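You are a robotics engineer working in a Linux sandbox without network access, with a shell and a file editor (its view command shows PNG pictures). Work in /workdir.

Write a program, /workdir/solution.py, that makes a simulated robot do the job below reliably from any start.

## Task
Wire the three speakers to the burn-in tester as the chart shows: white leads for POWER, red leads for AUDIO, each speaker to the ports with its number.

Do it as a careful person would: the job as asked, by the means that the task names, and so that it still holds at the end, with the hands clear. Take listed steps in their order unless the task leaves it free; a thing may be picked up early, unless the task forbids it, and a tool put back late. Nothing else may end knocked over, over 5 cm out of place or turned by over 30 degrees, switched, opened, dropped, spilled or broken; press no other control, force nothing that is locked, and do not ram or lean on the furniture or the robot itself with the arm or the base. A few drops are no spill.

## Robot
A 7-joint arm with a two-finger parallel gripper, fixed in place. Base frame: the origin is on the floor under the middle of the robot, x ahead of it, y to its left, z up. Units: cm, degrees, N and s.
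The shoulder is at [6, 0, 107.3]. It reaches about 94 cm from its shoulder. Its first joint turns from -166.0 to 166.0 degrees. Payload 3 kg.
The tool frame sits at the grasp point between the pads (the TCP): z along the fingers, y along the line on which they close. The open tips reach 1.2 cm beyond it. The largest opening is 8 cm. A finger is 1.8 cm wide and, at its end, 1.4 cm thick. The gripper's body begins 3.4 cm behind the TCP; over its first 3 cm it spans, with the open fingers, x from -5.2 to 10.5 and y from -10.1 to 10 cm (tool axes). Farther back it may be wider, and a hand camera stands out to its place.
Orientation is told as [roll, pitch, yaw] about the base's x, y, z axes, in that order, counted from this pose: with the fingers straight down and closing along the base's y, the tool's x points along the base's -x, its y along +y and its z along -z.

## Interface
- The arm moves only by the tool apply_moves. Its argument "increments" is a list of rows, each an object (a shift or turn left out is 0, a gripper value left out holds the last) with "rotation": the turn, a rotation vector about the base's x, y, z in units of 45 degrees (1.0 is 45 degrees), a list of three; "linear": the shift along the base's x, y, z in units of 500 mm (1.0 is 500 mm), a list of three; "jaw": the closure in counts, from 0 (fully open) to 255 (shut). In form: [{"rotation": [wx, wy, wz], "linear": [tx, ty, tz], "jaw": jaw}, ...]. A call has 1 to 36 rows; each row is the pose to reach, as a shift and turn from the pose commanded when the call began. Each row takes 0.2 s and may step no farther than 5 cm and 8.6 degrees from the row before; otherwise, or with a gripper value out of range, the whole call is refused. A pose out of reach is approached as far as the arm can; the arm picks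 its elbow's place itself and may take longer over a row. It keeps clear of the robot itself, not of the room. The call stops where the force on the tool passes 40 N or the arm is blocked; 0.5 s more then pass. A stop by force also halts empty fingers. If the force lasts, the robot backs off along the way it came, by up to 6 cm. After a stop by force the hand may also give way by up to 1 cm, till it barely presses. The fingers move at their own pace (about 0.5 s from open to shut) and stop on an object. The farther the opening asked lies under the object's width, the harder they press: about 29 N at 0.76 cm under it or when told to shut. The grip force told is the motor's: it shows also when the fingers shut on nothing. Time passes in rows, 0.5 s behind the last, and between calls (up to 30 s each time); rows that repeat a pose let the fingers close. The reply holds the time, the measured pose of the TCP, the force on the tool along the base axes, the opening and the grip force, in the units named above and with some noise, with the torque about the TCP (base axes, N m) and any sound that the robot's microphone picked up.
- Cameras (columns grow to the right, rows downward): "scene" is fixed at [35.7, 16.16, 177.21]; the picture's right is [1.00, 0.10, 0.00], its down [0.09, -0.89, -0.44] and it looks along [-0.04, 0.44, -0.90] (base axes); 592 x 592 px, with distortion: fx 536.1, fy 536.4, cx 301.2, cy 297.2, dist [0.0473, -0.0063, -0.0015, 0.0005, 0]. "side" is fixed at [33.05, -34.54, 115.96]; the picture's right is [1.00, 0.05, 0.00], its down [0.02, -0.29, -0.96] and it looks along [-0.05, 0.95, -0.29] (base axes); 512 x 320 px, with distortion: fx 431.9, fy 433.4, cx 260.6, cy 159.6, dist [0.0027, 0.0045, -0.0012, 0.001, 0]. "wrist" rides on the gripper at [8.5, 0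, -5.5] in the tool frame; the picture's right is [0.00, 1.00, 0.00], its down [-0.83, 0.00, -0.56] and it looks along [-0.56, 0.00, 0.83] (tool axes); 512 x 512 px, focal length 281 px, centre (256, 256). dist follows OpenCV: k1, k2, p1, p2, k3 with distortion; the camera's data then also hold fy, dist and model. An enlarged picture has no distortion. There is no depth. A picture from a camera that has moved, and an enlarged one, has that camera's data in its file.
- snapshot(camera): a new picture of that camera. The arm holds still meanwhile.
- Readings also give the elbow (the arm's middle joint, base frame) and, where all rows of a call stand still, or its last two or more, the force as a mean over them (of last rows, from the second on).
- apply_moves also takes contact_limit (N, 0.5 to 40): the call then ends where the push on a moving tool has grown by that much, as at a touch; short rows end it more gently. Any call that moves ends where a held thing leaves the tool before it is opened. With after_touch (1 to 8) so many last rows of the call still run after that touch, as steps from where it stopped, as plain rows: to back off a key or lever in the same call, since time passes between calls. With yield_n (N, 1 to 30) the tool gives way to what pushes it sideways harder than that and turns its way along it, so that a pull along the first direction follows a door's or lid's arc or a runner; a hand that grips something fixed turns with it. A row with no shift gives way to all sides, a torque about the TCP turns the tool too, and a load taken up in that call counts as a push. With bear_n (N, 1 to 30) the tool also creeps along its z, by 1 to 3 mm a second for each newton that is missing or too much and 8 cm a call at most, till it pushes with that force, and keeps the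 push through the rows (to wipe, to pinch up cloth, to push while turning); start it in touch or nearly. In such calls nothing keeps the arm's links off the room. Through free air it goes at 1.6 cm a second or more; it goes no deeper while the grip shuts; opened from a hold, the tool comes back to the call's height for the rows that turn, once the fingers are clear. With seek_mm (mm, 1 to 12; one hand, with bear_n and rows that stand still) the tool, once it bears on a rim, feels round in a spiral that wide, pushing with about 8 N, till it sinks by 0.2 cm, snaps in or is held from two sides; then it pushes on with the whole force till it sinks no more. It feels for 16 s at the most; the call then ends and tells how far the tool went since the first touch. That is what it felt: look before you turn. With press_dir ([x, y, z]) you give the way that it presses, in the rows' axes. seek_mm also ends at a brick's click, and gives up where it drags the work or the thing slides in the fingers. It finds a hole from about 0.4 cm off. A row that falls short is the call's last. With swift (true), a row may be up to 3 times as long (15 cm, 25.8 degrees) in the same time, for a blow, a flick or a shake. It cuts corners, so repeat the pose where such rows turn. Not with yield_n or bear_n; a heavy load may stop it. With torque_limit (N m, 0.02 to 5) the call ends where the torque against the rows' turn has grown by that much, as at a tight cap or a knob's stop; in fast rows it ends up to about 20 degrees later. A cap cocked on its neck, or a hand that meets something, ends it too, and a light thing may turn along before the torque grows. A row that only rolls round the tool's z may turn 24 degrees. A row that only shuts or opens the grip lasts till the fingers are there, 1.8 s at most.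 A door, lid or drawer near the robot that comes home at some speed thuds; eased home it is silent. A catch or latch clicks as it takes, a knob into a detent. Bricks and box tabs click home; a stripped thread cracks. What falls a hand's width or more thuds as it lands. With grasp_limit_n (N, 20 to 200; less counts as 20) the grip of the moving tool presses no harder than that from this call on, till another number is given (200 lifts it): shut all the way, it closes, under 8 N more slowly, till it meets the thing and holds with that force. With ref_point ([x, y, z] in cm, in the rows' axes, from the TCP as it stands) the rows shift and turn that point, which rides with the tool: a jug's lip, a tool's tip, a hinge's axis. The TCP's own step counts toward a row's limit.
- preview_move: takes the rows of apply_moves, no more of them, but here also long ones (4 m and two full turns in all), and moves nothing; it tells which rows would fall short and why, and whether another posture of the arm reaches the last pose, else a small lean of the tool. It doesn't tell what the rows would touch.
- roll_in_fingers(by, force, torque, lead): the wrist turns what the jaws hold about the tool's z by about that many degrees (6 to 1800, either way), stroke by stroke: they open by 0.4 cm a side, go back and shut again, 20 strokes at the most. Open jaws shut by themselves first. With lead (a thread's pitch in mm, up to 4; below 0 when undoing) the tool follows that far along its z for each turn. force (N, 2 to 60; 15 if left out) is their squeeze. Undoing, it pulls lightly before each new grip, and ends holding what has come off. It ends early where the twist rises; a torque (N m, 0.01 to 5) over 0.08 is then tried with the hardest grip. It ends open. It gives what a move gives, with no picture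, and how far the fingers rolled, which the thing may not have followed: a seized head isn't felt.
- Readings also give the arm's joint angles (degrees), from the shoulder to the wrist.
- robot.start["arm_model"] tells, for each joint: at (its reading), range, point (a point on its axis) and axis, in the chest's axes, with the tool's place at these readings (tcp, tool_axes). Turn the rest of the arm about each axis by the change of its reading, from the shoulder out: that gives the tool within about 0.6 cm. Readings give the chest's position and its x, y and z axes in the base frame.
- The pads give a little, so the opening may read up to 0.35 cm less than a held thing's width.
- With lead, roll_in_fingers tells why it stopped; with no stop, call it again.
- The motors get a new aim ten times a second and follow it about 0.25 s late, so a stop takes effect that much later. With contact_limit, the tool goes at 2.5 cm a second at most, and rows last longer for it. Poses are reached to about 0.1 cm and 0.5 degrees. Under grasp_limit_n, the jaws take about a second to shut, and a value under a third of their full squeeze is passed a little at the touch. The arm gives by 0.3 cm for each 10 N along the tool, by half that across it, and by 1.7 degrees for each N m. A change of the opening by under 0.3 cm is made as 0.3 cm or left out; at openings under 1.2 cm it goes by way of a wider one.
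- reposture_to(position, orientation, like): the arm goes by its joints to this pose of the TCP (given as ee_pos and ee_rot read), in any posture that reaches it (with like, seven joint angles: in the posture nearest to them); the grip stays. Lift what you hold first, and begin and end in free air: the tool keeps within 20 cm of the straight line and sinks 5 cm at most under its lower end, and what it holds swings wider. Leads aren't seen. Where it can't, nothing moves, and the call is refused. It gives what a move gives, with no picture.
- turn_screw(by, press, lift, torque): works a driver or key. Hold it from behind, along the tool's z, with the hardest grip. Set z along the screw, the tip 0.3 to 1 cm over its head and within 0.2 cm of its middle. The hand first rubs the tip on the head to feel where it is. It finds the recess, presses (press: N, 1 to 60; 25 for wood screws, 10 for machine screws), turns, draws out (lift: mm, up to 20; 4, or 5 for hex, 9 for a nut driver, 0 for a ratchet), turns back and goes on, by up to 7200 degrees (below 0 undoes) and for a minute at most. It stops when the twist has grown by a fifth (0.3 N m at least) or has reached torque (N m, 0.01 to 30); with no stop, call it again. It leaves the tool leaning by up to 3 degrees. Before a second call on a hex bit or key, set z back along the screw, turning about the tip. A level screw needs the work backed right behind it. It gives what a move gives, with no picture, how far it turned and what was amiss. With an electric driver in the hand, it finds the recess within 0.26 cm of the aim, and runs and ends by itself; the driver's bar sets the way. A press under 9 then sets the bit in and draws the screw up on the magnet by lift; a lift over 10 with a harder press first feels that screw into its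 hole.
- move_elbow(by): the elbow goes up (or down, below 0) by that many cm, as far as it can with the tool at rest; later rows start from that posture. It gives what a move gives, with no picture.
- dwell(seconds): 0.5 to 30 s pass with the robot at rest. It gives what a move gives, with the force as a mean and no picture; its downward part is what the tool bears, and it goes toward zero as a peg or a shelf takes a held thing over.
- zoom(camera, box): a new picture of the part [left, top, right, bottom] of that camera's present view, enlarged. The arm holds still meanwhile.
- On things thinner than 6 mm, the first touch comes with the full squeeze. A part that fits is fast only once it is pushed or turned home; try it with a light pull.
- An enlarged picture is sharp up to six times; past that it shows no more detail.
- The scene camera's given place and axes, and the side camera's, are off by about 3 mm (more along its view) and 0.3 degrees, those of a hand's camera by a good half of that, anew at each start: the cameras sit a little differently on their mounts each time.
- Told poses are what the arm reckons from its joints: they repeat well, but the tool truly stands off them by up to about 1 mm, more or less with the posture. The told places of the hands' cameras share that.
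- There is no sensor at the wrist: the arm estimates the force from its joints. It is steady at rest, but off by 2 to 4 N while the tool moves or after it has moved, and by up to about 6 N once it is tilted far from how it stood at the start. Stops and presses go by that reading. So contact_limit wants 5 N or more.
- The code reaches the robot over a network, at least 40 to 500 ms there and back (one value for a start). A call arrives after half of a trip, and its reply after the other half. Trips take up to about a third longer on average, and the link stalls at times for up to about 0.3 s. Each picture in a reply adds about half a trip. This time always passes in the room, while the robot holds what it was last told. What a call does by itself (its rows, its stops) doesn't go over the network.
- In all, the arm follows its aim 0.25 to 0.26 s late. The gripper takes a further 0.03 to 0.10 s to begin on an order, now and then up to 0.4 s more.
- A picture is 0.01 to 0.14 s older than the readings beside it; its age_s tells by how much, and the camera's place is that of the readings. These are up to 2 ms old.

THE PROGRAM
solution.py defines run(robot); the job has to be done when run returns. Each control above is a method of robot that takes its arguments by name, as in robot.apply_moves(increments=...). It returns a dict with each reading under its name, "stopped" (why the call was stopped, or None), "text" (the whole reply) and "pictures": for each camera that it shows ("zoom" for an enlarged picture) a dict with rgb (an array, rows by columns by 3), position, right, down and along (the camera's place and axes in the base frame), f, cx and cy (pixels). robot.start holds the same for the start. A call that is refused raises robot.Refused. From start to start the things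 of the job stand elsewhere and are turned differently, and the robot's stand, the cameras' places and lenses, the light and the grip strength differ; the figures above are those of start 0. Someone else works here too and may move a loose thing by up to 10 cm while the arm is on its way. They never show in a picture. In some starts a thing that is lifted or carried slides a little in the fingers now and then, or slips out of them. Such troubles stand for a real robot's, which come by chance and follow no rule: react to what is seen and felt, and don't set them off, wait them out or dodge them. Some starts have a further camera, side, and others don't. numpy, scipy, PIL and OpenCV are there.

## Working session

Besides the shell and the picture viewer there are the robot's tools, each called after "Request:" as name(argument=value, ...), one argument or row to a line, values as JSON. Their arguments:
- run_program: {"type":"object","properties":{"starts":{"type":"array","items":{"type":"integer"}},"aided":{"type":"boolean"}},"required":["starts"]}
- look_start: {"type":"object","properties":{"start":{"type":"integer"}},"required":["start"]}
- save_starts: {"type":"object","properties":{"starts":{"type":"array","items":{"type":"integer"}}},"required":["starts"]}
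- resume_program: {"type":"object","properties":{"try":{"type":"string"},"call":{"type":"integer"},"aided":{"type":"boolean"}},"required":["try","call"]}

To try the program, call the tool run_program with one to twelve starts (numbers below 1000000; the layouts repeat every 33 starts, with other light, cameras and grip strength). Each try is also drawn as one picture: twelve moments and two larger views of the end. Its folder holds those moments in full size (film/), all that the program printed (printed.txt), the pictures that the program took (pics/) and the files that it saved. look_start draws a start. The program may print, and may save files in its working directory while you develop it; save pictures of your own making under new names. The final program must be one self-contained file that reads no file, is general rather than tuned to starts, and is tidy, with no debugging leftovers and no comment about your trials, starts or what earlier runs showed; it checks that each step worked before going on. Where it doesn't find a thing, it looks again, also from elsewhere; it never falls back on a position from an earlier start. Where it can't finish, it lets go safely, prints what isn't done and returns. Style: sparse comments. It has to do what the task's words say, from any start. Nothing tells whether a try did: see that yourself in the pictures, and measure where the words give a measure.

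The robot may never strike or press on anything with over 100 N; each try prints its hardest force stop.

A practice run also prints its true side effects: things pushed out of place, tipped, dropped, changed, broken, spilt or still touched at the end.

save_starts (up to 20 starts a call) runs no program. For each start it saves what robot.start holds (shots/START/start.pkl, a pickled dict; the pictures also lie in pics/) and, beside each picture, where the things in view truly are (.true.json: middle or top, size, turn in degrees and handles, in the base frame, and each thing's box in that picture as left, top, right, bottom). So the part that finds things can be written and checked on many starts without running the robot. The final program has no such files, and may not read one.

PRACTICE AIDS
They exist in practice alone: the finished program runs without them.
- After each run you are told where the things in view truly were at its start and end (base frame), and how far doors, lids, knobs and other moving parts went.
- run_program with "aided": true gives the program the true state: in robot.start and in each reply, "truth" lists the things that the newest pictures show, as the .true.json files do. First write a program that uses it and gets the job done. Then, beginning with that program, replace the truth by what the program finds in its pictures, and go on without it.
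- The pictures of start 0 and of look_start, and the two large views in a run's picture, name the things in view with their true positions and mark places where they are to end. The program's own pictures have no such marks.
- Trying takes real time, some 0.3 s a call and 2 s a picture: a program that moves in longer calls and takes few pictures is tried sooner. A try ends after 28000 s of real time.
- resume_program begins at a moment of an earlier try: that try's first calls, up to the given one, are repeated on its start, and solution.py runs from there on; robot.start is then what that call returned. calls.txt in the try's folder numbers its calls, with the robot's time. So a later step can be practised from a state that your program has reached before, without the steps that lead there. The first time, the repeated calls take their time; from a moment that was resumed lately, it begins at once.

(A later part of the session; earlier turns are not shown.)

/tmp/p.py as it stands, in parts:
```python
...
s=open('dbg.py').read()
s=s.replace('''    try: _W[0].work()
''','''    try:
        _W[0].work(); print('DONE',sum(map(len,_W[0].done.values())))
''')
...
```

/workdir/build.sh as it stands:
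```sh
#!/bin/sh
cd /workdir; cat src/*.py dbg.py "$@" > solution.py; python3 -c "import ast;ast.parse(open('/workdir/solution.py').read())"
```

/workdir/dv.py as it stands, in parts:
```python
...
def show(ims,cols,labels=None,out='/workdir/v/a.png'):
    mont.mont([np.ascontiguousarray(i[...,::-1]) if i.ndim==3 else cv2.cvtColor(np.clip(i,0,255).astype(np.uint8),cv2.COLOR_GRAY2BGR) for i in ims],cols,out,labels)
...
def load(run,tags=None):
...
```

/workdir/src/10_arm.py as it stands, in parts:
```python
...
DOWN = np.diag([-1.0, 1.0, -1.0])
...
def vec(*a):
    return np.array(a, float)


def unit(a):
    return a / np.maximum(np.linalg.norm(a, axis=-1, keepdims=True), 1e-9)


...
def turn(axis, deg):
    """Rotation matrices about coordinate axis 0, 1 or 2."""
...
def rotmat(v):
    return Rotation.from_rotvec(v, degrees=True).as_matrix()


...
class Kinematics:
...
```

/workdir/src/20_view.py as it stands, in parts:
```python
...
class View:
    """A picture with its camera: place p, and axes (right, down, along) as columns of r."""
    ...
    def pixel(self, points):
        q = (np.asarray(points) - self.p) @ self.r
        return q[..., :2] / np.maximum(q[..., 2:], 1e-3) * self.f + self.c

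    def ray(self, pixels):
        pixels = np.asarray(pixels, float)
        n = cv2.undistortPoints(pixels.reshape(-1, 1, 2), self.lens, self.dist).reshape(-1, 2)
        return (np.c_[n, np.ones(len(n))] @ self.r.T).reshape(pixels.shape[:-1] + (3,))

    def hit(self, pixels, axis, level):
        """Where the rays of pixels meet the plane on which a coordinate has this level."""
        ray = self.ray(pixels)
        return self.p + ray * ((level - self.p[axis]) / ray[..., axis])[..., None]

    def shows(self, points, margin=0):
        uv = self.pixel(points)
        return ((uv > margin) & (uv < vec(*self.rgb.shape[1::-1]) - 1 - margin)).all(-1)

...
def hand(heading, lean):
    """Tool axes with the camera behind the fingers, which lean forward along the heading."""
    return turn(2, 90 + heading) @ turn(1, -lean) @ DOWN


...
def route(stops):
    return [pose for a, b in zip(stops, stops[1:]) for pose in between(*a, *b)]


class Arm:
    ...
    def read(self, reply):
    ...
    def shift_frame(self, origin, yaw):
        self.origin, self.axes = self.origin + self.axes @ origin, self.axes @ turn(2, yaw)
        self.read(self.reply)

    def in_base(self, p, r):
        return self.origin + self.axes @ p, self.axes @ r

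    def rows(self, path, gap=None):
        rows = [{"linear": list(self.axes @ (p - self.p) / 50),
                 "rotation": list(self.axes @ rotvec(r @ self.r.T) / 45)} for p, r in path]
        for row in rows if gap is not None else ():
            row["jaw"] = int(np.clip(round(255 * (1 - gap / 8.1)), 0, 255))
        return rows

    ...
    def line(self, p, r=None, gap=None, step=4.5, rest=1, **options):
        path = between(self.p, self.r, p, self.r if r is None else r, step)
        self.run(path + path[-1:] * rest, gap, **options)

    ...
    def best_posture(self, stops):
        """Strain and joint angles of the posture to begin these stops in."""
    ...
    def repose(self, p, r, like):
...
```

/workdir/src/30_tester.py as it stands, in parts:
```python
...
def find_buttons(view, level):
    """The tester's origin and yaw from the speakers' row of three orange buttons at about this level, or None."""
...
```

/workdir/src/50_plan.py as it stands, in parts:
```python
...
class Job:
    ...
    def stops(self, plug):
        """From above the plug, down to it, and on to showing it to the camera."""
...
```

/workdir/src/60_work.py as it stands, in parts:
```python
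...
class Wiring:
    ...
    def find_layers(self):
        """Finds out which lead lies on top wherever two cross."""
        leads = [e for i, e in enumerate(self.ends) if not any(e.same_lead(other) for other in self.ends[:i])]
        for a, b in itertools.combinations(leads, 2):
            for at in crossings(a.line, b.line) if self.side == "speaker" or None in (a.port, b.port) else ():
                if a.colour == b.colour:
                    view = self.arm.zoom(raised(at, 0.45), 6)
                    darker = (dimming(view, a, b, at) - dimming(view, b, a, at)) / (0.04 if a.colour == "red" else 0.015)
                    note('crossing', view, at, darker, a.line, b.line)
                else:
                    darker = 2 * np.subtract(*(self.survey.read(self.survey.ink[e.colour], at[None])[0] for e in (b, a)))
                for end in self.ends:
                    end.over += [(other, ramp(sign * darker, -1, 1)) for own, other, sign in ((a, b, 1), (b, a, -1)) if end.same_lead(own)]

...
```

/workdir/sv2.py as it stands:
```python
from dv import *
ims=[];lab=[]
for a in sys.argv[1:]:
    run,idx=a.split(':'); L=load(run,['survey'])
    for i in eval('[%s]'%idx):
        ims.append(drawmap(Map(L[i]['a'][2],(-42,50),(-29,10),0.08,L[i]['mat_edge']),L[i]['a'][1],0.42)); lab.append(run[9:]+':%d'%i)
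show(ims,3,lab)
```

```bash
cd /workdir; cat > lg.py <<'E'
import sys,pickle,numpy as np,os
from dv import Plug
run=sys.argv[1]; lo,hi=(int(sys.argv[2]),int(sys.argv[3])) if len(sys.argv)>3 else (0,99)
f=open('/workdir/runs/'+run+'/log.pkl','rb'); s=-1; out=''
def v(x): return ','.join('%.0f'%a for a in np.ravel(x)[:2])
while True:
    try: e=pickle.load(f)
    except EOFError: break
    t,a=e['tag'],e['a']
    if t=='survey': s+=1
    if not lo<=s<=hi: continue
    if t=='survey': out+='|%d '%s
    elif t=='job' and os.environ.get('J'): out+='job(%s %s h%d i%d c%.1f s%.0f h%.0f b%.0f) '%(a[0][0],v(a[1]),*a[2:8])
    elif t=='gripped': out+='%s@%s:%.2f '%(a[0][0],v(a[1]),a[2])
    elif t=='pushed': out+='%s%d %s '%(a[1][0].upper(),a[2],a[3])
    elif t=='shift': h=a[1]; out+='SH(c%.0f l%d>%s/%.0f) '%(a[0],h['link'],v(a[3]),a[4])
    elif t=='trouble': out+='!%s '%' '.join(a[0].split()[1:5])
    elif t in('retry','regrip','stuck','refused','put back','toppled'): out+=t+' '
    elif t=='port' and a[3]>0.6: out+='port%s%d:%.2f '%(a[1][0],a[2],a[3])
print(run,out[:3000])
E
cat > lg.sh <<'E'
#!/bin/sh
python3 /workdir/lg.py "$@"
E
sed -i "s/note('crossing', view, at, darker, a.line, b.line)/note('crossing', view, at, darker, [a.line, b.line])/" src/60_work.py
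for s in 18 7 20 11 9 2; do ./lg.sh 017_start$s; done; ./lg.sh 017_start22 0 21; python3 sv2.py 017_start18:0,1,2,4,5,6,7,8,9,10,12,14
```

```text
017_start18 |0 w@-34,-17:1.51 T0 home |1 SH(c8 l0>-8,-17/90) c@-8,-12:0.86 |2 w@-32,-22:1.51 T1 home |3 SH(c8 l0>-8,-17/90) c@-8,-17:0.89 |4 SH(c8 l0>22,-15/-90) c@23,-16:0.89 |5 w@-29,-11:1.51 T2 home |6 SH(c8 l0>0,-19/90) c@7,-22:0.84 |7 SH(c8 l0>0,-19/90) c@0,-19:0.89 |8 SH(c9 l0>30,-19/-90) c@30,-15:0.89 |9 SH(c8 l0>30,-19/-90) c@30,-19:0.89 |10 SH(c9 l4>30,-19/-90) c@26,-19:0.24 |11 SH(c10 l4>0,-19/90) c@3,-20:0.24 |12 SH(c11 l7>30,-19/-90) c@24,-20:0.24 |13 SH(c11 l0>0,-19/90) c@-0,-19:0.86 |14 SH(c11 l6>0,-19/90) c@6,-19:0.26 |15 SH(c11 l0>25,-15/-90) c@22,-15:0.86 |16 SH(c8 l0>25,-15/-90) c@25,-15:0.89 |17 SH(c10 l6>25,-15/-90) c@19,-15:0.24 |18 SH(c11 l10>0,-19/90) c@10,-20:0.24 |19 SH(c11 l10>20,-19/-90) c@20,-19:0.24 |20 SH(c8 l0>-2,-19/90) c@-10,-22:0.89 |21 SH(c11 l10>20,-19/-90) c@18,-20:0.24 |22 SH(c9 l4>-2,-19/90) c@-5,-24:0.24 |23 SH(c10 l6>20,-19/-90) c@22,-23:0.24 |24 SH(c9 l0>-2,-19/105) c@-6,-19:0.86 |25 SH(c10 l5>-2,-19/90) c@3,-17:0.24 |26 SH(c9 l4>2,-17/90) c@-1,-12:0.24 |27 SH(c10 l6>2,-17/90) c@8,-17:0.24 |28 SH(c9 l0>30,-17/-90) c@33,-16:0.89 |29 SH(c9 l0>2,-17/105) c@2,-14:0.86 |30 SH(c10 l0>28,-15/-90) c@32,-11:0.89 |31 SH(c9 l0>2,-15/90) c@-2,-15:0.86 |32 SH(c9 l4>2,-17/90) c@7,-15:0.24 |33 SH(c10 l5>30,-19/-90) c@28,-15:0.24 |34 SH(c11 l0>28,-15/-90) c@30,-19:0.91 |35 SH(c12 l4>5,-17/90) c@2,-13:0.24 |36 SH(c10 l6>8,-19/90) c@11,-17:0.24 |37 SH(c9 l5>5,-17/90) c@12,-19:0.24 |38 SH(c11 l7>25,-15/-90) c@28,-21:0.24 |39 SH(c11 l8>28,-15/-90) c@17,-16:0.24 |40 SH(c10 l7>8,-19/90) c@4,-12:0.24 |41 SH(c10 l0>28,-15/-90) c@37,-19:0.86 |42 SH(c22 l0>30,-19/-105) c@27,-15:0.86 |43 SH(c11 l7>25,-15/-90) c@23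,-18:0.31 |44 SH(c16 l0>10,-17/-105) c@23,-22:0.89 |45 SH(c13 l12>25,-19/-90) c@15,-18:0.24 |46 SH(c35 l4>20,-19/-90) !fingers came down on |47 SH(c13 l7>12,-19/-90) c@2,-17:0.24 
017_start7 |0 r@-3,-15:0.83 T5 home |1 w@-31,-8:1.50 T0 home |2 w@-15,-17:1.50 T1 home |3 SH(c3 l0>0,-17/105) c@7,-13:0.86 |4 r@1,-16:0.83 T4 home |5 r@4,-21:0.83 T3 home |6 SH(c11 l5>-8,-19/90) c@-29,-3:0.19 |7 w@-6,-19:1.50 regrip T2 home |8 r@20,-22:0.90 S3 home |9 s@-19,-21:1.15 S2 home |10 r@32,-15:0.86 S5 home |11 r@28,-17:0.90 S4 home |12 s@-31,-14:1.15 S0 home |13 s@-26,-17:1.15 S1 home 
017_start20 |0 r@1,-16:0.84 T5 home |1 r@11,-21:0.84 T4 home |2 w@-28,-24:1.50 T0 home |3 SH(c17 l0>-15,-19/90) c@-23,-3:1.65 |4 w@-14,-19:1.50 regrip T1 home |5 SH(c6 l0>28,-11/-90) c@21,-1:0.88 |6 w@-30,-1:1.50 T2 home |7 SH(c8 l4>2,-19/105) c@1,-8:0.32 |8 r@3,-20:0.88 T3 home |9 s@-20,-22:1.15 retry retry S2 home |10 s@-32,-15:1.15 S0 home |11 s@-26,-17:1.15 S1 home |12 r@34,-13:0.88 S5 home |13 refused refused refused refused refused r@27,-19:0.88 S4 home |14 r@21,-21:0.88 S3 home 
017_start11 |0 SH(c4 l0>-20,-13/90) c@-21,-3:1.52 |1 w@-19,-13:1.52 T0 home |2 SH(c3 l0>30,-11/-90) c@21,-9:0.89 |3 w@-34,-17:1.52 T1 home |4 SH(c6 l0>-8,-19/90) c@24,-5:0.89 |5 r@-7,-19:0.89 T5 home |6 w@-35,-21:1.52 T2 home |7 r@4,-16:0.89 T4 home |8 r@29,-11:0.85 T3 home |9 s@-19,-25:1.15 S2 home |10 s@-26,-20:1.15 S1 home |11 s@-32,-14:1.15 S0 home |12 r@31,-14:0.81 S5 home |13 r@27,-18:0.85 S4 home |14 r@21,-21:0.89 S3 home 
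017_start9 |0 SH(c5 l0>2,-17/105) !fingers came down on |1 r@8,-13:0.87 T5 home |2 SH(c4 l0>2,-17/105) !arm did not get |3 SH(c6 l5>5,-17/90) c@-21,-4:0.27 |4 w@6,-17:1.51 T0 home |5 w@-25,-21:1.51 T1 home |6 SH(c6 l0>30,-9/-90) c@27,-3:0.87 |7 r@29,-10:0.87 T4 home |8 w@-32,-17:1.51 T2 home |9 SH(c9 l0>22,-19/-68) c@26,-18:0.88 |10 SH(c8 l0>22,-19/-68) c@22,-20:0.88 |11 SH(c9 l4>0,-17/90) c@41,-11:0.31 |12 r@1,-17:0.83 T3 home |13 s@-20,-22:1.16 S2 home |14 s@-27,-21:1.16 S1 home |15 r@32,-12:0.88 S5 home |16 s@-30,-16:1.16 S0 home |17 r@21,-20:0.87 S4 home |18 r@18,-21:0.88 S3 home 
017_start2 |0 w@-32,-17:1.51 retry T0 home |1 SH(c3 l4>-8,-17/105) c@-5,-11:0.25 |2 w@-27,-6:1.51 T1 home |3 w@-30,-21:1.51 T2 home |4 r@5,-18:0.86 T5 home |5 SH(c8 l5>-2,-19/90) c@-3,-15:0.29 |6 r@-1,-20:0.86 T4 home |7 !fingers came down on |8 SH(c10 l7>-2,-19/90) c@18,-10:0.25 |9 r@-2,-20:0.86 T3 home |10 s@-19,-24:1.15 retry S2 home |11 s@-31,-14:1.15 S0 home |12 s@-27,-17:1.15 S1 home |13 r@21,-22:0.83 S3 home |14 r@33,-17:0.83 S5 home |15 r@29,-18:0.86 S4 home 
017_start22 |0 w@-30,-6:1.50 T0 home |1 w@-28,-22:1.50 T1 home |2 SH(c9 l4>-5,-19/90) c@-1,-5:0.21 |3 r@-4,-19:0.84 T5 home |4 r@4,-16:0.87 T4 home |5 r@41,-19:0.84 T3 home |6 SH(c14 l0>-31,-8/54) c@-34,-8:1.17 |7 SH(c9 l4>30,-11/-75) c@-11,-11:0.27 |8 SH(c5 l0>-20,-19/90) c@29,-11:1.17 |9 w@-18,-16:1.53 T2 home |10 s@-18,-24:1.17 S2 home |11 r@21,-21:0.87 S3 home |12 s@6,-13:1.35 !fingers did not close |13 s@-31,-8:1.17 S0 home |14 s@6,-13:1.32 !fingers did not close |15 !fingers came down on |16 s@6,-13:1.32 !fingers did not close |17 r@27,-19:0.87 S4 home |18 s@6,-13:1.32 !fingers did not close |19 r@27,-16:0.84 S5 home |20 s@6,-13:1.29 put back !plug has shifted in |21 s@3,-19:0.72 !plug stood on its 
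```

View /workdir/v/a.png

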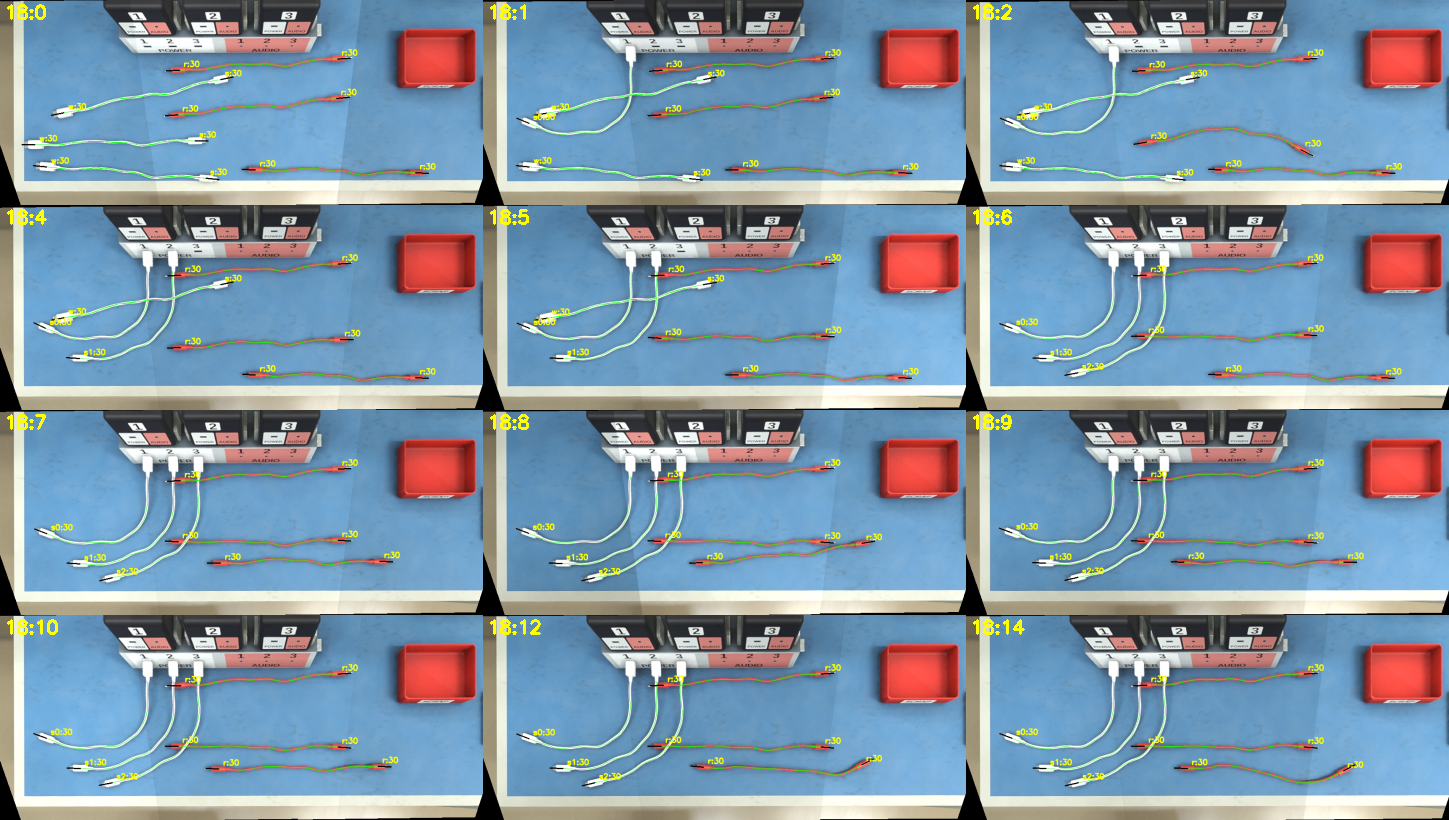

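```bash
cd /workdir; J=1 ./lg.sh 017_start18 6 6; cat e16.py | head -20; python3 - <<'E'
from dv import *
F=pickle.load(open('frames.pkl','rb')); print(type(F), len(F)); 
for k in range(33):
    f=F[k]; st=pickle.load(open('shots/%d/start.pkl'%k,'rb')); sh=Kinematics(st).shoulder
    o,yaw=f[0],f[1]
    R=turn(2,yaw) if np.ndim(yaw)==0 else yaw
    print(k,((sh-o)@R).round(),end='; ')
E
```

```text
017_start18 |6 job(r 7,-22 h88 i5 c0.0 s117 h6 b0) job(r 22,-15 h-90 i5 c0.0 s109 h3 b3) job(r 22,-1 h-87 i5 c0.0 sinf h3 b3) job(r 37,-23 h-92 i5 c0.0 s125 h6 b0) job(r -8,-3 h92 i5 c0.2 sinf h3 b3) job(r -8,-15 h89 i5 c1.1 s110 h3 b3) SH(c8 l0>0,-19/90) c@7,-22:0.84 
from dv import *
F=pickle.load(open('frames.pkl','rb')); E=[]
for k in range(40):
    s=pickle.load(open('shots/%d/start.pkl'%k,'rb')); o=[]
    for c in ('scene','wrist','side'):
        f=c in s['pictures'] and find_buttons(View(s['pictures'][c]),Kinematics(s).shoulder[2]-18)
        if f: o.append((c[:2],(f[0]-F[k][0]).round(1).tolist() if k in F else f[0], round(f[1]-np.degrees(np.arctan2(F[k][1][1],F[k][1][0])),1) if k in F else 0))
    print(k,*o[:2]) if not o or np.abs(o[0][1]).max()>0.8 else E.append(o[0][1])
print(len(E),np.mean(E,0),np.std(E,0))
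<class 'dict'> 39
0 19.0; 1 13.0; 2 19.0; 3 20.0; 4 24.0; 5 23.0; 6 9.0; 7 24.0; 8 29.0; 9 28.0; 10 10.0; 11 24.0; 12 19.0; 13 24.0; 14 24.0; 15 23.0; 16 28.0; 17 18.0; Traceback (most recent call last):
  File "<stdin>", line 4, in <module>
KeyError: 18
```

```bash
cd /workdir; python3 - <<'E'
from dv import *
F=pickle.load(open('frames.pkl','rb'))
for k in range(33):
    if k not in F: continue
    f=F[k]; st=pickle.load(open('shots/%d/start.pkl'%k,'rb')); sh=Kinematics(st).shoulder
    yaw=np.degrees(np.arctan2(f[1][1],f[1][0]))
    print(k,((sh-f[0])@turn(2,yaw)).round()[:2],round(yaw),end='; ')
e=load('017_start18',['survey'])[0]; print('\n18',(e['shoulder']-e['origin'])@e['axes'])
st=pickle.load(open('shots/15/start.pkl','rb')); print({k:v for k,v in st.items() if k in('ee_pos','ee_rot','joint angles','elbow')})
E
cat runs/017_start15/printed.txt; ls runs/017_start15; cat runs/017_start15/calls.txt
```

```text
0 [ 19. -70.] -45; 1 [ 13. -65.] -45; 2 [ 19. -64.] -45; 3 [ 20. -68.] -90; 4 [ 24. -64.] -45; 5 [ 23. -71.] -45; 6 [  9. -57.] -90; 7 [ 24. -69.] -90; 8 [ 29. -53.] -90; 9 [ 28. -64.] -45; 10 [ 10. -59.] -135; 11 [ 24. -53.] -90; 12 [ 19. -55.] -45; 13 [ 24. -54.] -45; 14 [ 24. -68.] -90; 15 [ 23. -60.] -45; 16 [ 28. -65.] -45; 17 [ 18. -65.] -45; 19 [ 14. -60.] -45; 20 [ 23. -60.] -45; 21 [ 23. -59.] -45; 22 [ 14. -75.] -45; 23 [ 18. -65.] -45; 24 [  9. -62.] -90; 25 [ 14. -55.] -45; 26 [ 25. -62.] -90; 27 [ 24. -67.] -90; 28 [ 29. -58.] -90; 29 [ 18. -70.] -45; 30 [ 13. -60.] -45; 31 [ 29. -58.] -90; 32 [ 29. -53.] -90; 
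18 [-30.28 -64.24  33.12]
{'ee_pos': [-17.29, 37.21, 113.15], 'ee_rot': [0.0, 0.0, 0.2], 'joint angles': [64.0, -34.3, 48.6, 130.7, 25.9, 75.2, 99.9], 'elbow': [-5.4, -9.31, 136.5]}
CRASH <run_path>.Trouble: the arm did not get where it was sent
calls.txt
film
film.png
log.pkl
log.txt
pics
printed.txt
solution.py
1 3.2 s apply_moves
```

View /workdir/runs/017_start15/film.png

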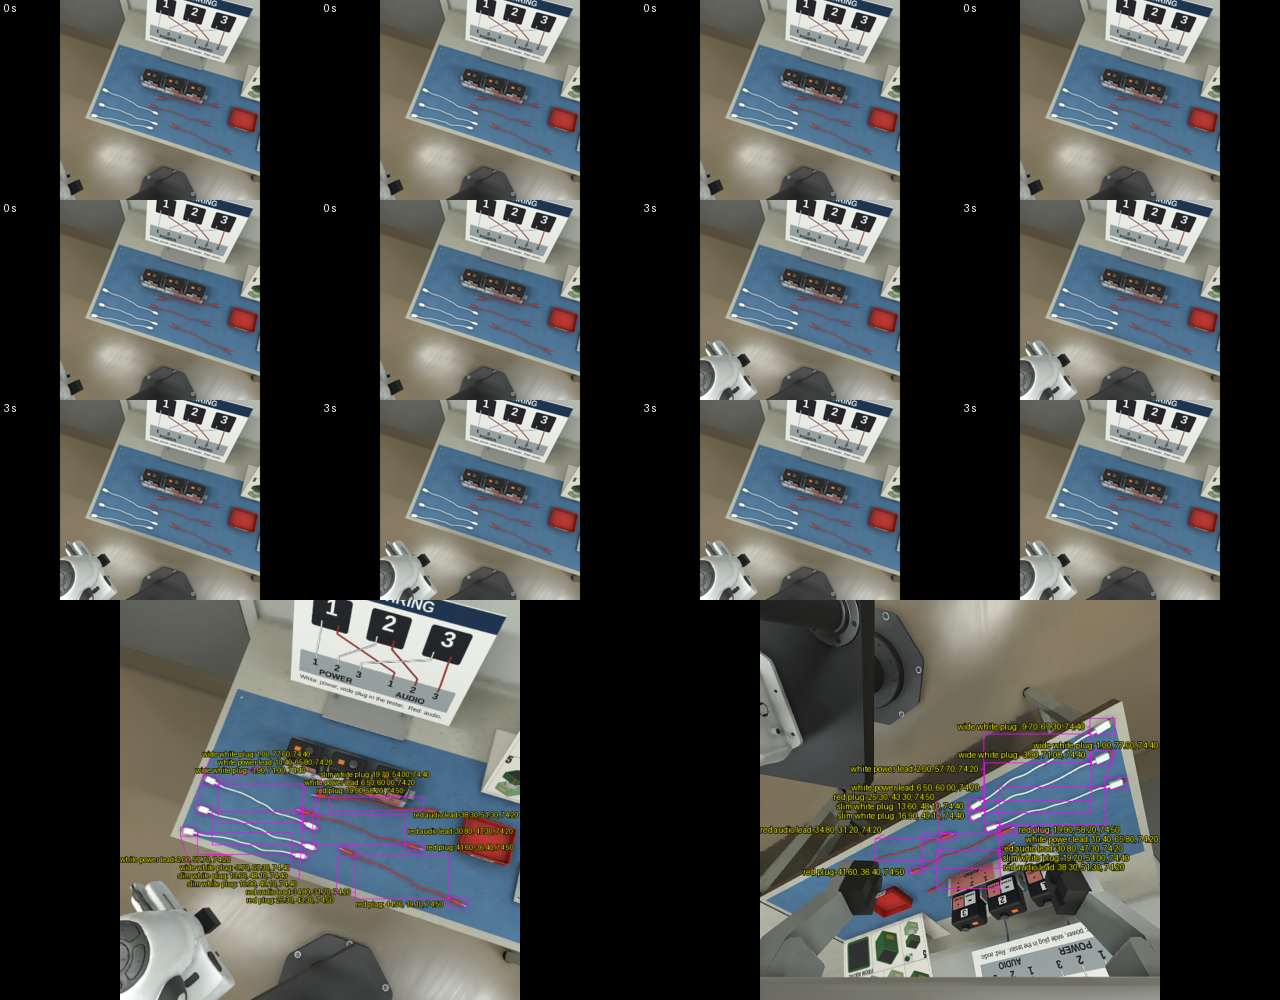

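```bash
cd /workdir; cat > x1.py <<'E'

def run(robot):
    w=_W[0]=Wiring(robot); arm=w.arm
    arm.shift_frame(*find_buttons(View(robot.start['pictures']['scene']),arm.kin.shoulder[2]-18))
    print(arm.origin,arm.p)
    goal=(vec(0,-20,38),hand(0,0)); _,q=arm.best_posture([goal])
    p,r=arm.in_base(*goal); a=Rotation.from_matrix(r@DOWN).as_euler('xyz',degrees=True); print(p,a,q)
    for kw in (dict(like=list(q)),{}):
        try:
            rep=robot.reposture_to(position=list(p),orientation=list(a),**kw); print('ok',rep['joint angles']); return
        except robot.Refused as e: print('REF',str(e)[:400])
    path=route([(arm.p,arm.r),goal]); print(robot.preview_move(increments=arm.rows(path))['text'][:600])
    arm.run(path+path[-1:]); print(arm.reply['text'][:700])
E
./build.sh x1.py
```

```text
(no output)
```

Request:
run_program(
  starts=[15],
)

```text
start 15: the program ran to its end; ended at 3 s after 4 calls; force stops 0; side effects: none; picture: runs/018_start15/film.png
truly, at the start (base frame, cm): white power lead middle [2.0, 57.7, 74.2]; wide white plug middle [-9.7, 67.3, 74.4], turned 51.0 degrees; slim white plug middle [13.6, 48.1, 74.4], turned -129.0 degrees; red audio lead middle [30.8, 47.3, 74.2]; red plug middle [19.9, 58.2, 74.5], turned 45.0 degrees; red plug middle [41.6, 36.4, 74.5], turned -135.0 degrees; white power lead middle [6.5, 60.0, 74.2]; wide white plug middle [-3.9, 71.0, 74.4], turned 44.0 degrees; slim white plug middle [16.9, 49.1, 74.4], turned -136.0 degrees; red audio lead middle [34.8, 31.2, 74.2]; red plug middle [25.3, 43.3, 74.5], turned 38.0 degrees; red plug middle [44.3, 19.1, 74.5], turned -142.0 degrees; white power lead middle [10.4, 65.8, 74.2]; wide white plug middle [1.0, 77.6, 74.4],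 turned 38.0 degrees; slim white plug middle [19.7, 54.0, 74.4], turned -142.0 degrees; red audio lead middle [38.3, 51.3, 74.2]
truly, at the end (base frame, cm): white power lead middle [2.0, 57.7, 74.2]; wide white plug middle [-9.7, 67.3, 74.4], turned 51.0 degrees; slim white plug middle [13.6, 48.1, 74.4], turned -129.0 degrees; red audio lead middle [30.8, 47.3, 74.2]; red plug middle [19.9, 58.2, 74.5], turned 45.0 degrees; red plug middle [41.6, 36.4, 74.5], turned -135.0 degrees; white power lead middle [6.5, 60.0, 74.2]; wide white plug middle [-3.9, 71.0, 74.4], turned 44.0 degrees; slim white plug middle [16.9, 49.1, 74.4], turned -136.0 degrees; red audio lead middle [34.8, 31.2, 74.2]; red plug middle [25.3, 43.3, 74.5], turned 38.0 degrees; red plug middle [44.3, 19.1, 74.5], turned -142.0 degrees; white power lead middle [10.4, 65.8, 74.2]; wide white plug middle [1.0, 77.6, 74.4], turned 38.0 degrees; slim white plug middle [19.7, 54.0, 74.4], turned -142.0 degrees; red audio lead middle [38.3, 51.3, 74.2]
[32.44 59.55 73.07] [-19.33 -50.97  40.08]
[ 18.29  45.42 111.07] [ 0.    0.   44.97] [ 93.77 -15.68 -17.49 129.02  -5.1   66.05  34.  ]
REF it found no way there; nothing moved
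REF it found no way there; nothing moved
would fall short: row 3, 4, 5, 6, 7, 8, 9 (row 3: the arm would meet the robot's body; short by 2.0 cm and 2.0 degrees; another posture of the arm reaches the last pose)
time_s: 3.1
ee_pos: [-7.39, 39.55, 112.57]
ee_rot: [0.0, 0.0, 12.5]
force: [0.3, -0.5, -1.6]
wrist_torque: [0.11, -0.11, 0.14]
grip_width: 8.0
grasp_force: 0.1
joint angles: [11.7, -85.0, 54.9, 129.2, 62.2, 112.9, 42.6]
elbow: [-25.79, 0.29, 114.81]
out of reach, approached as far as the arm can: row 3 (row 3: the arm would meet the robot's body; short by 2.0 cm and 2.0 degrees)
joints allow a turn about the tool's z of: [80.0, 0.0]
chest position: [-0.02, -0.0, 107.3]
chest axes: [[1.0, -0.0001, 0.0002], [0.0001, 1.0, 0.0], [-0.0002, 0.0, 1.0]]
```

```bash
cd /workdir; python3 - <<'E'
from dv import *
ims=[]
for k in (15,20,18):
    st=pickle.load(open('shots/%d/start.pkl'%k,'rb'))
    for c in ('scene','wrist'): ims.append(cv2.resize(st['pictures'][c]['rgb'],(480,480)))
    print(k,st['pictures']['scene']['position'],st['pictures'].get('side',{}).get('position'),st['ee_pos'])
show(ims,3)
for k in range(33):
    st=pickle.load(open('shots/%d/start.pkl'%k,'rb')); print(k,np.round(st['ee_pos']).astype(int),np.round(st['pictures']['scene']['position'][:2]).astype(int),end='; ')
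E
```

```text
15 [ 14.28  35.29 185.47] [-64.82  60.31 119.11] [-17.29, 37.21, 113.15]
20 [ 39.07  19.44 181.93] [-60.2   66.62 116.11] [34.41, 15.37, 111.33]
18 [-45.22  15.94 109.  ] [ 99.34 -12.66 113.53] [0.94, 44.62, 110.76]
0 [ 41  14 116] [36 16]; 1 [ 42  21 112] [39 26]; 2 [ -6  39 116] [31 16]; 3 [ 49 -18 109] [30 45]; 4 [ 40  18 109] [ 8 52]; 5 [-10  45 114] [ 7 31]; 6 [ 39  -6 116] [39 29]; 7 [ 54  -3 118] [38 40]; 8 [ 30  46 111] [35 61]; 9 [ -7  48 113] [21 21]; 10 [ 26 -32 116] [37 10]; 11 [ 39  29 108] [36 36]; 12 [ 33  43 112] [ 3 50]; 13 [ 34  37 115] [-4 32]; 14 [ 19  39 111] [30 11]; 15 [-17  37 113] [14 35]; 16 [ 17  45 109] [25 41]; 17 [  4  38 109] [17 52]; 18 [  1  45 111] [-45  16]; 19 [ 32  46 107] [25 64]; 20 [ 34  15 111] [39 19]; 21 [  0  43 108] [25 23]; 22 [ 27  26 117] [27 47]; 23 [ 36  36 111] [ 2 55]; 24 [ 40  37 107] [31  5]; 25 [ -9  48 117] [13 24]; 26 [ 26  41 115] [24 31]; 27 [ 45 -16 113] [28 30]; 28 [ 50  17 117] [38 45]; 29 [ 25  45 116] [14 54]; 30 [  8  44 117] [30 14]; 31 [ 38  20 116] [36 38]; 32 [ 40   9 110] [29 51]; 
```

View /workdir/v/a.png

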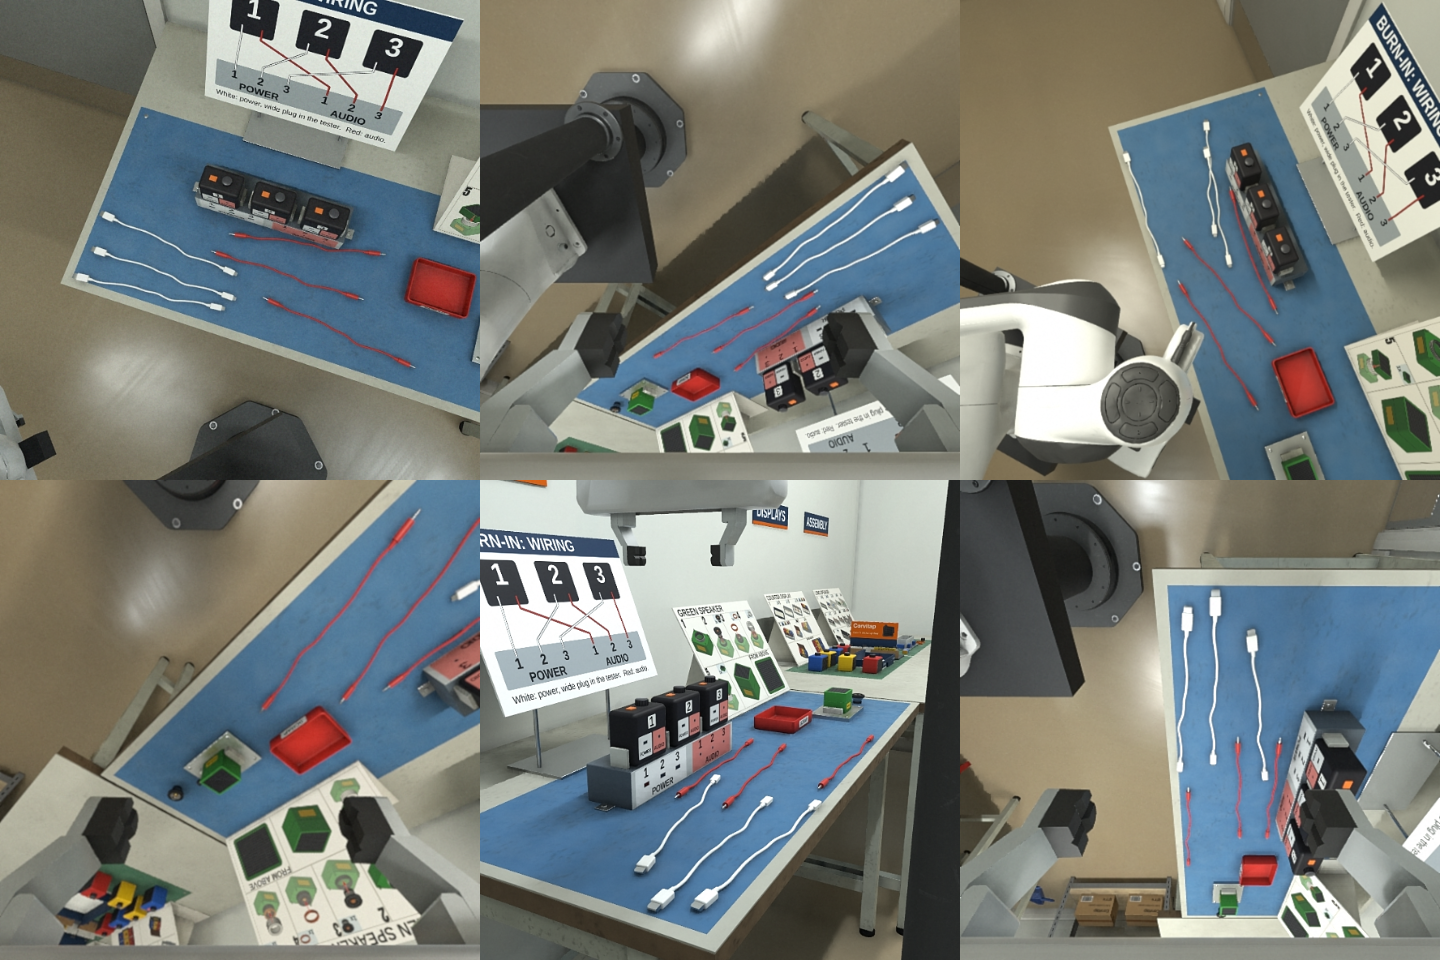

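```bash
cd /workdir; python3 - <<'E'
from dv import *
s15=pickle.load(open('shots/15/start.pkl','rb')); s18=pickle.load(open('shots/18/start.pkl','rb')); s20=pickle.load(open('shots/20/start.pkl','rb'))
v=View(s15['pictures']['wrist']); k=512/480
for z in (70,74,78): print(z,v.hit(vec(115,130)*k,2,z))
print('floor base',v.hit(vec(140,130)*k,2,0))
v=View(s18['pictures']['scene']); h=v.rgb.shape[0]/480
for px in ((440,10),(478,10),(425,440),(462,440)):
    r=v.ray(vec(*px)*h); print(px,v.p[:2],np.degrees(np.arctan2(r[1],r[0])).round(1),(r/np.linalg.norm(r[:2]))[2].round(2))
ims=[]
for k in range(33):
    st=pickle.load(open('shots/%d/start.pkl'%k,'rb'))
    if 'side' in st['pictures']:
        v=View(st['pictures']['side'])
        if v.shows(vec(-8,20,125)): ims.append(v.rgb); print(k,v.p.round(),end=' ')
show(ims[:6],3)
E
```

```text
70 [-15.67  15.45  70.  ]
74 [-16.5   17.23  74.  ]
78 [-17.33  19.02  78.  ]
floor base [-1.23 -5.16  0.  ]
(440, 10) [-45.22  15.94] 9.7 0.12
(478, 10) [-45.22  15.94] 6.6 0.11
(425, 440) [-45.22  15.94] 7.6 -0.64
(462, 440) [-45.22  15.94] 4.0 -0.62
1 [ 49. -45. 123.] 5 [ 38. -29. 126.] 11 [ -9. 134. 121.] 13 [-97.  48. 139.] 17 [ 65. -23. 127.] 18 [ 99. -13. 114.] 21 [-93.  43. 124.] 23 [ 56. -35. 132.] 30 [ 63. -41. 124.] 
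```

View /workdir/v/a.png

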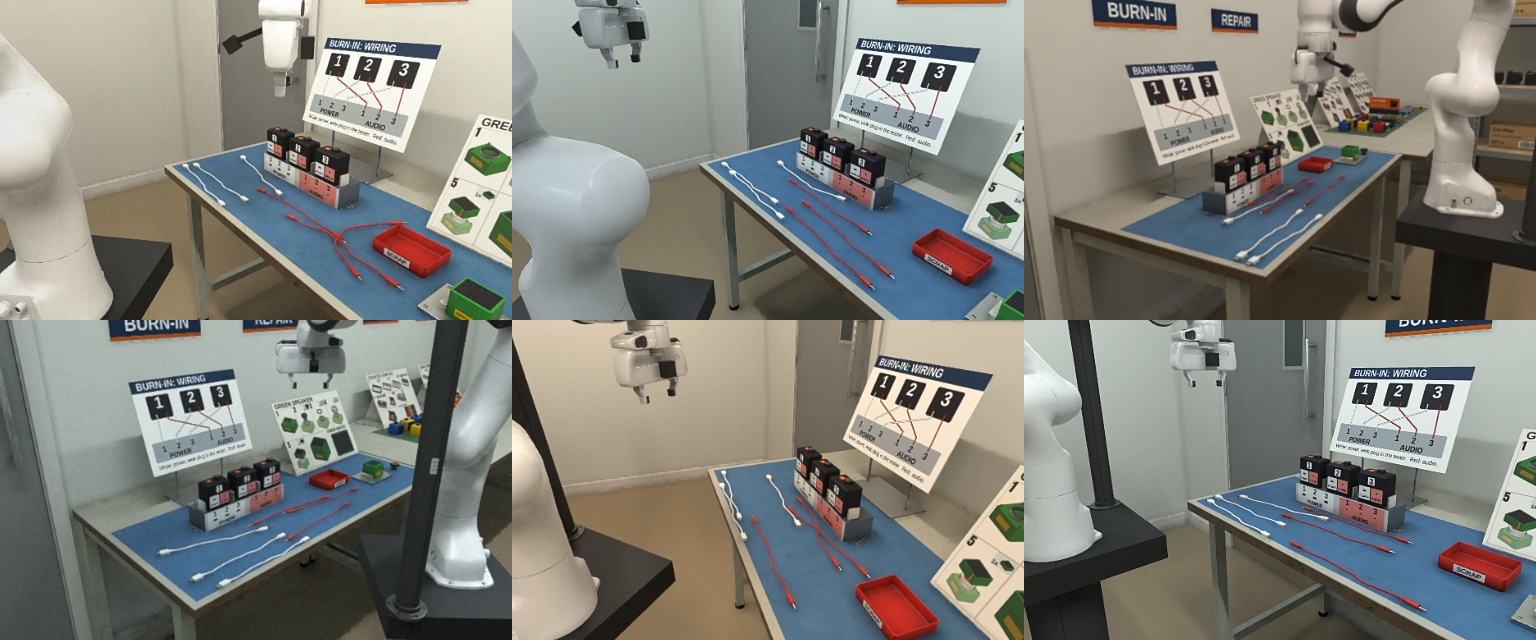

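```bash
cd /workdir; cat > x1.py <<'E'

def run(robot):
    w=_W[0]=Wiring(robot); arm=w.arm
    def pv(tag,p,r):
        rep=robot.preview_move(increments=arm.rows(route([(arm.p,arm.r),(p,r)]))); print(tag,rep['text'][:130],[k for k in rep if k not in('text',)] if tag=='keys' else '')
    pv('keys',arm.p+Z,arm.r)
    for d in ((0,10,0),(0,0,10),(10,0,0),(10,10,0),(0,0,-8),(25,10,0)): pv(d,arm.p+vec(*d),arm.r)
    sh=arm.kin.shoulder
    for a in (-10,-30): pv(a,sh+turn(2,a)@(arm.p-sh),turn(2,a)@arm.r)
    for a in (-5,-20):
        ok=arm.repose(sh+turn(2,a)@(arm.p-sh),turn(2,a)@arm.r,arm.q+vec(a,0,0,0,0,0,0)); print('repose',a,ok,arm.q)
    arm.line(arm.p+vec(3,10,0)); print(arm.p,arm.q,arm.reply['elbow'])
    print(arm.repose(vec(18.29,45.42,111.07),hand(-45,0),vec(93.77,-15.68,-17.49,129.02,-5.1,66.05,34.)),arm.q)
E
./build.sh x1.py
```

```text
(no output)
```

Request:
run_program(
  starts=[15],
)

```text
start 15: the program ran to its end; ended at 4 s after 13 calls; force stops 0; side effects: none; picture: runs/019_start15/film.png
truly, at the start (base frame, cm): white power lead middle [2.0, 57.7, 74.2]; wide white plug middle [-9.7, 67.3, 74.4], turned 51.0 degrees; slim white plug middle [13.6, 48.1, 74.4], turned -129.0 degrees; red audio lead middle [30.8, 47.3, 74.2]; red plug middle [19.9, 58.2, 74.5], turned 45.0 degrees; red plug middle [41.6, 36.4, 74.5], turned -135.0 degrees; white power lead middle [6.5, 60.0, 74.2]; wide white plug middle [-3.9, 71.0, 74.4], turned 44.0 degrees; slim white plug middle [16.9, 49.1, 74.4], turned -136.0 degrees; red audio lead middle [34.8, 31.2, 74.2]; red plug middle [25.3, 43.3, 74.5], turned 38.0 degrees; red plug middle [44.3, 19.1, 74.5], turned -142.0 degrees; white power lead middle [10.4, 65.8,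 74.2]; wide white plug middle [1.0, 77.6, 74.4], turned 38.0 degrees; slim white plug middle [19.7, 54.0, 74.4], turned -142.0 degrees; red audio lead middle [38.3, 51.3, 74.2]
truly, at the end (base frame, cm): white power lead middle [2.0, 57.7, 74.2]; wide white plug middle [-9.7, 67.3, 74.4], turned 51.0 degrees; slim white plug middle [13.6, 48.1, 74.4], turned -129.0 degrees; red audio lead middle [30.8, 47.3, 74.2]; red plug middle [19.9, 58.2, 74.5], turned 45.0 degrees; red plug middle [41.6, 36.4, 74.5], turned -135.0 degrees; white power lead middle [6.5, 60.0, 74.2]; wide white plug middle [-3.9, 71.0, 74.4], turned 44.0 degrees; slim white plug middle [16.9, 49.1, 74.4], turned -136.0 degrees; red audio lead middle [34.8, 31.2, 74.2]; red plug middle [25.3, 43.3, 74.5], turned 38.0 degrees; red plug middle [44.3, 19.1, 74.5], turned -142.0 degrees; white power lead middle [10.4, 65.8, 74.2]; wide white plug middle [1.0, 77.6, 74.4], turned 38.0 degrees; slim white plug middle [19.7, 54.0, 74.4], turned -142.0 degrees; red audio lead middle [38.3, 51.3, 74.2]
keys every row is in reach ['stopped', 'every row is in reach', 'pictures']
(0, 10, 0) every row is in reach 
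(0, 0, 10) every row is in reach 
(10, 0, 0) every row is in reach 
(10, 10, 0) every row is in reach 
(0, 0, -8) every row is in reach 
(25, 10, 0) would fall short: row 3, 4, 5, 6 (row 3: the arm would meet the robot's body; short by 3.4 cm and 0.0 degrees; another posture of  
-10 every row is in reach 
-30 would fall short: row 3, 4, 5, 6 (row 3: the arm would meet the robot's body; short by 0.7 cm and 1.0 degrees; another posture of  
repose -5 False [ 64.  -34.3  48.6 130.7  25.9  75.2  99.9]
repose -20 False [ 64.  -34.3  48.6 130.7  25.9  75.2  99.9]
[-14.28  47.22 113.18] [ 11.6 -67.7  66.2 113.3  59.5 101.1  70.2] [-22.89, 1.82, 122.41]
False [ 11.6 -67.7  66.2 113.3  59.5 101.1  70.2]
```

```bash
cd /workdir; cat > x1.py <<'E'

def run(robot):
    w=_W[0]=Wiring(robot); arm=w.arm
    goal=(vec(18.29,45.42,111.07),hand(-45,0))
    def pv(tag,*stops):
        path=route([(arm.p,arm.r),*stops]) if tag[0]!='r' else [stops[0]]+route(list(stops))
        rep=robot.preview_move(increments=arm.rows(path[:36])); print(tag,rep['text'][:100])
    for h in (10,20,30,40): pv('up%d'%h,(arm.p+h*Z,arm.r),(goal[0]+h*Z,goal[1]))
    for d in ((4.9,0,0),(3.4,3.4,0),(3.4,-3.4,0),(3.4,0,3.4),(3.4,0,-3.4),(0,-4.9,0),(0,0,-4.9)):
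        pv('r%s'%(d,),(arm.p+vec(*d),rotmat(8.4*np.cross(Z,unit(vec(1,0.2,0))))@arm.r),goal)
    print(arm.reply['text'][-300:] if 'text' in arm.reply else '')
    try:
        arm.read(robot.move_elbow(by=-6)); print(arm.q,arm.reply['elbow'])
    except robot.Refused as e: print(e)
E
./build.sh x1.py
```

```text
(no output)
```

Request:
run_program(
  starts=[15],
)

```text
start 15: the program ran to its end; ended at 3 s after 12 calls; force stops 0; side effects: none; picture: runs/020_start15/film.png
truly, at the start (base frame, cm): white power lead middle [2.0, 57.7, 74.2]; wide white plug middle [-9.7, 67.3, 74.4], turned 51.0 degrees; slim white plug middle [13.6, 48.1, 74.4], turned -129.0 degrees; red audio lead middle [30.8, 47.3, 74.2]; red plug middle [19.9, 58.2, 74.5], turned 45.0 degrees; red plug middle [41.6, 36.4, 74.5], turned -135.0 degrees; white power lead middle [6.5, 60.0, 74.2]; wide white plug middle [-3.9, 71.0, 74.4], turned 44.0 degrees; slim white plug middle [16.9, 49.1, 74.4], turned -136.0 degrees; red audio lead middle [34.8, 31.2, 74.2]; red plug middle [25.3, 43.3, 74.5], turned 38.0 degrees; red plug middle [44.3, 19.1, 74.5], turned -142.0 degrees; white power lead middle [10.4, 65.8, 74.2]; wide white plug middle [1.0, 77.6, 74.4], turned 38.0 degrees; slim white plug middle [19.7, 54.0, 74.4], turned -142.0 degrees; red audio lead middle [38.3, 51.3, 74.2]
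truly, at the end (base frame, cm): white power lead middle [2.0, 57.7, 74.2]; wide white plug middle [-9.7, 67.3, 74.4], turned 51.0 degrees; slim white plug middle [13.6, 48.1, 74.4], turned -129.0 degrees; red audio lead middle [30.8, 47.3, 74.2]; red plug middle [19.9, 58.2, 74.5], turned 45.0 degrees; red plug middle [41.6, 36.4, 74.5], turned -135.0 degrees; white power lead middle [6.5, 60.0, 74.2]; wide white plug middle [-3.9, 71.0, 74.4], turned 44.0 degrees; slim white plug middle [16.9, 49.1, 74.4], turned -136.0 degrees; red audio lead middle [34.8, 31.2, 74.2]; red plug middle [25.3, 43.3, 74.5], turned 38.0 degrees; red plug middle [44.3, 19.1, 74.5], turned -142.0 degrees; white power lead middle [10.4, 65.8, 74.2]; wide white plug middle [1.0, 77.6, 74.4], turned 38.0 degrees; slim white plug middle [19.7, 54.0, 74.4], turned -142.0 degrees; red audio lead middle [38.3, 51.3, 74.2]
up10 would fall short: row 5, 6, 7, 8, 9, 10, 11, 12 (row 5: the arm would meet the robot's body; short b
up20 would fall short: row 3, 4, 5, 6, 7, 8, 9, 10, 11, 12, 13, 14 (row 3: the arm would meet the robot's
up30 would fall short: row 3, 4, 5, 6, 7, 8, 9, 10, 11, 12, 13, 14, 15, 16 (row 3: the arm would meet the
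up40 would fall short: row 3, 4, 5, 6, 7, 8, 9, 10, 11, 12, 13, 14, 15, 16, 17, 18 (row 3: the arm would 
r(4.9, 0, 0) would fall short: row 2, 3, 4, 5, 6, 7, 8, 9 (row 2: the arm would meet the robot's body; short by 1
r(3.4, 3.4, 0) would fall short: row 2, 4, 5, 6, 7, 8, 9 (row 2: the arm would meet the robot's body; short by 1.9 
r(3.4, -3.4, 0) would fall short: row 3, 4, 5, 6, 7, 8, 9 (row 3: the arm would meet the robot's body; short by 3.2 
r(3.4, 0, 3.4) would fall short: row 2, 3, 4, 5, 6, 7, 8, 9 (row 2: the arm would meet the robot's body; short by 1
r(3.4, 0, -3.4) would fall short: row 3, 4, 5, 6, 7, 8, 9 (row 3: the arm would meet the robot's body; short by 4.2 
r(0, -4.9, 0) would fall short: row 1, 4, 5, 6, 7, 8, 9, 10 (row 1: the arm would meet the robot's body; short by 
r(0, 0, -4.9) would fall short: row 3, 4, 5, 6, 7, 8, 9, 10 (row 3: the arm would meet the robot's body; short by 
e_rot: [0.0, 0.0, 0.2]
force: [0.0, 0.0, 0.0]
wrist_torque: [0.0, -0.01, -0.01]
grip_width: 8.0
grasp_force: 0.0
joint angles: [64.0, -34.3, 48.6, 130.7, 25.9, 75.2, 99.9]
elbow: [-5.4, -9.31, 136.5]
chest position: [-0.01, -0.0, 107.3]
chest axes: [[1.0, 0.0, 0.0], [0.0, 1.0, 0.0], [0.0, 0.0, 1.0]]
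[ 45.3 -51.   58.3 128.7  41.5  85.7  86.8] [-14.31, -10.59, 130.6]
```

```bash
cd /workdir; python3 - <<'E'
from dv import *
ims=[]
for k,c in ((15,'side'),(20,'side'),(21,'side'),(18,'side'),(30,'side'),(23,'side')):
    st=pickle.load(open('shots/%d/start.pkl'%k,'rb')); v=View(st['pictures'][c]); im=v.rgb.copy()
    for z in range(74,160,10):
        u=v.pixel(vec(-16.5,17.2,z)).astype(int); cv2.circle(im,tuple(map(int,np.clip(u,-999,999))),3,(255,0,0),-1)
    ims.append(im)
show(ims,3)
E
```

```text
(no output)
```

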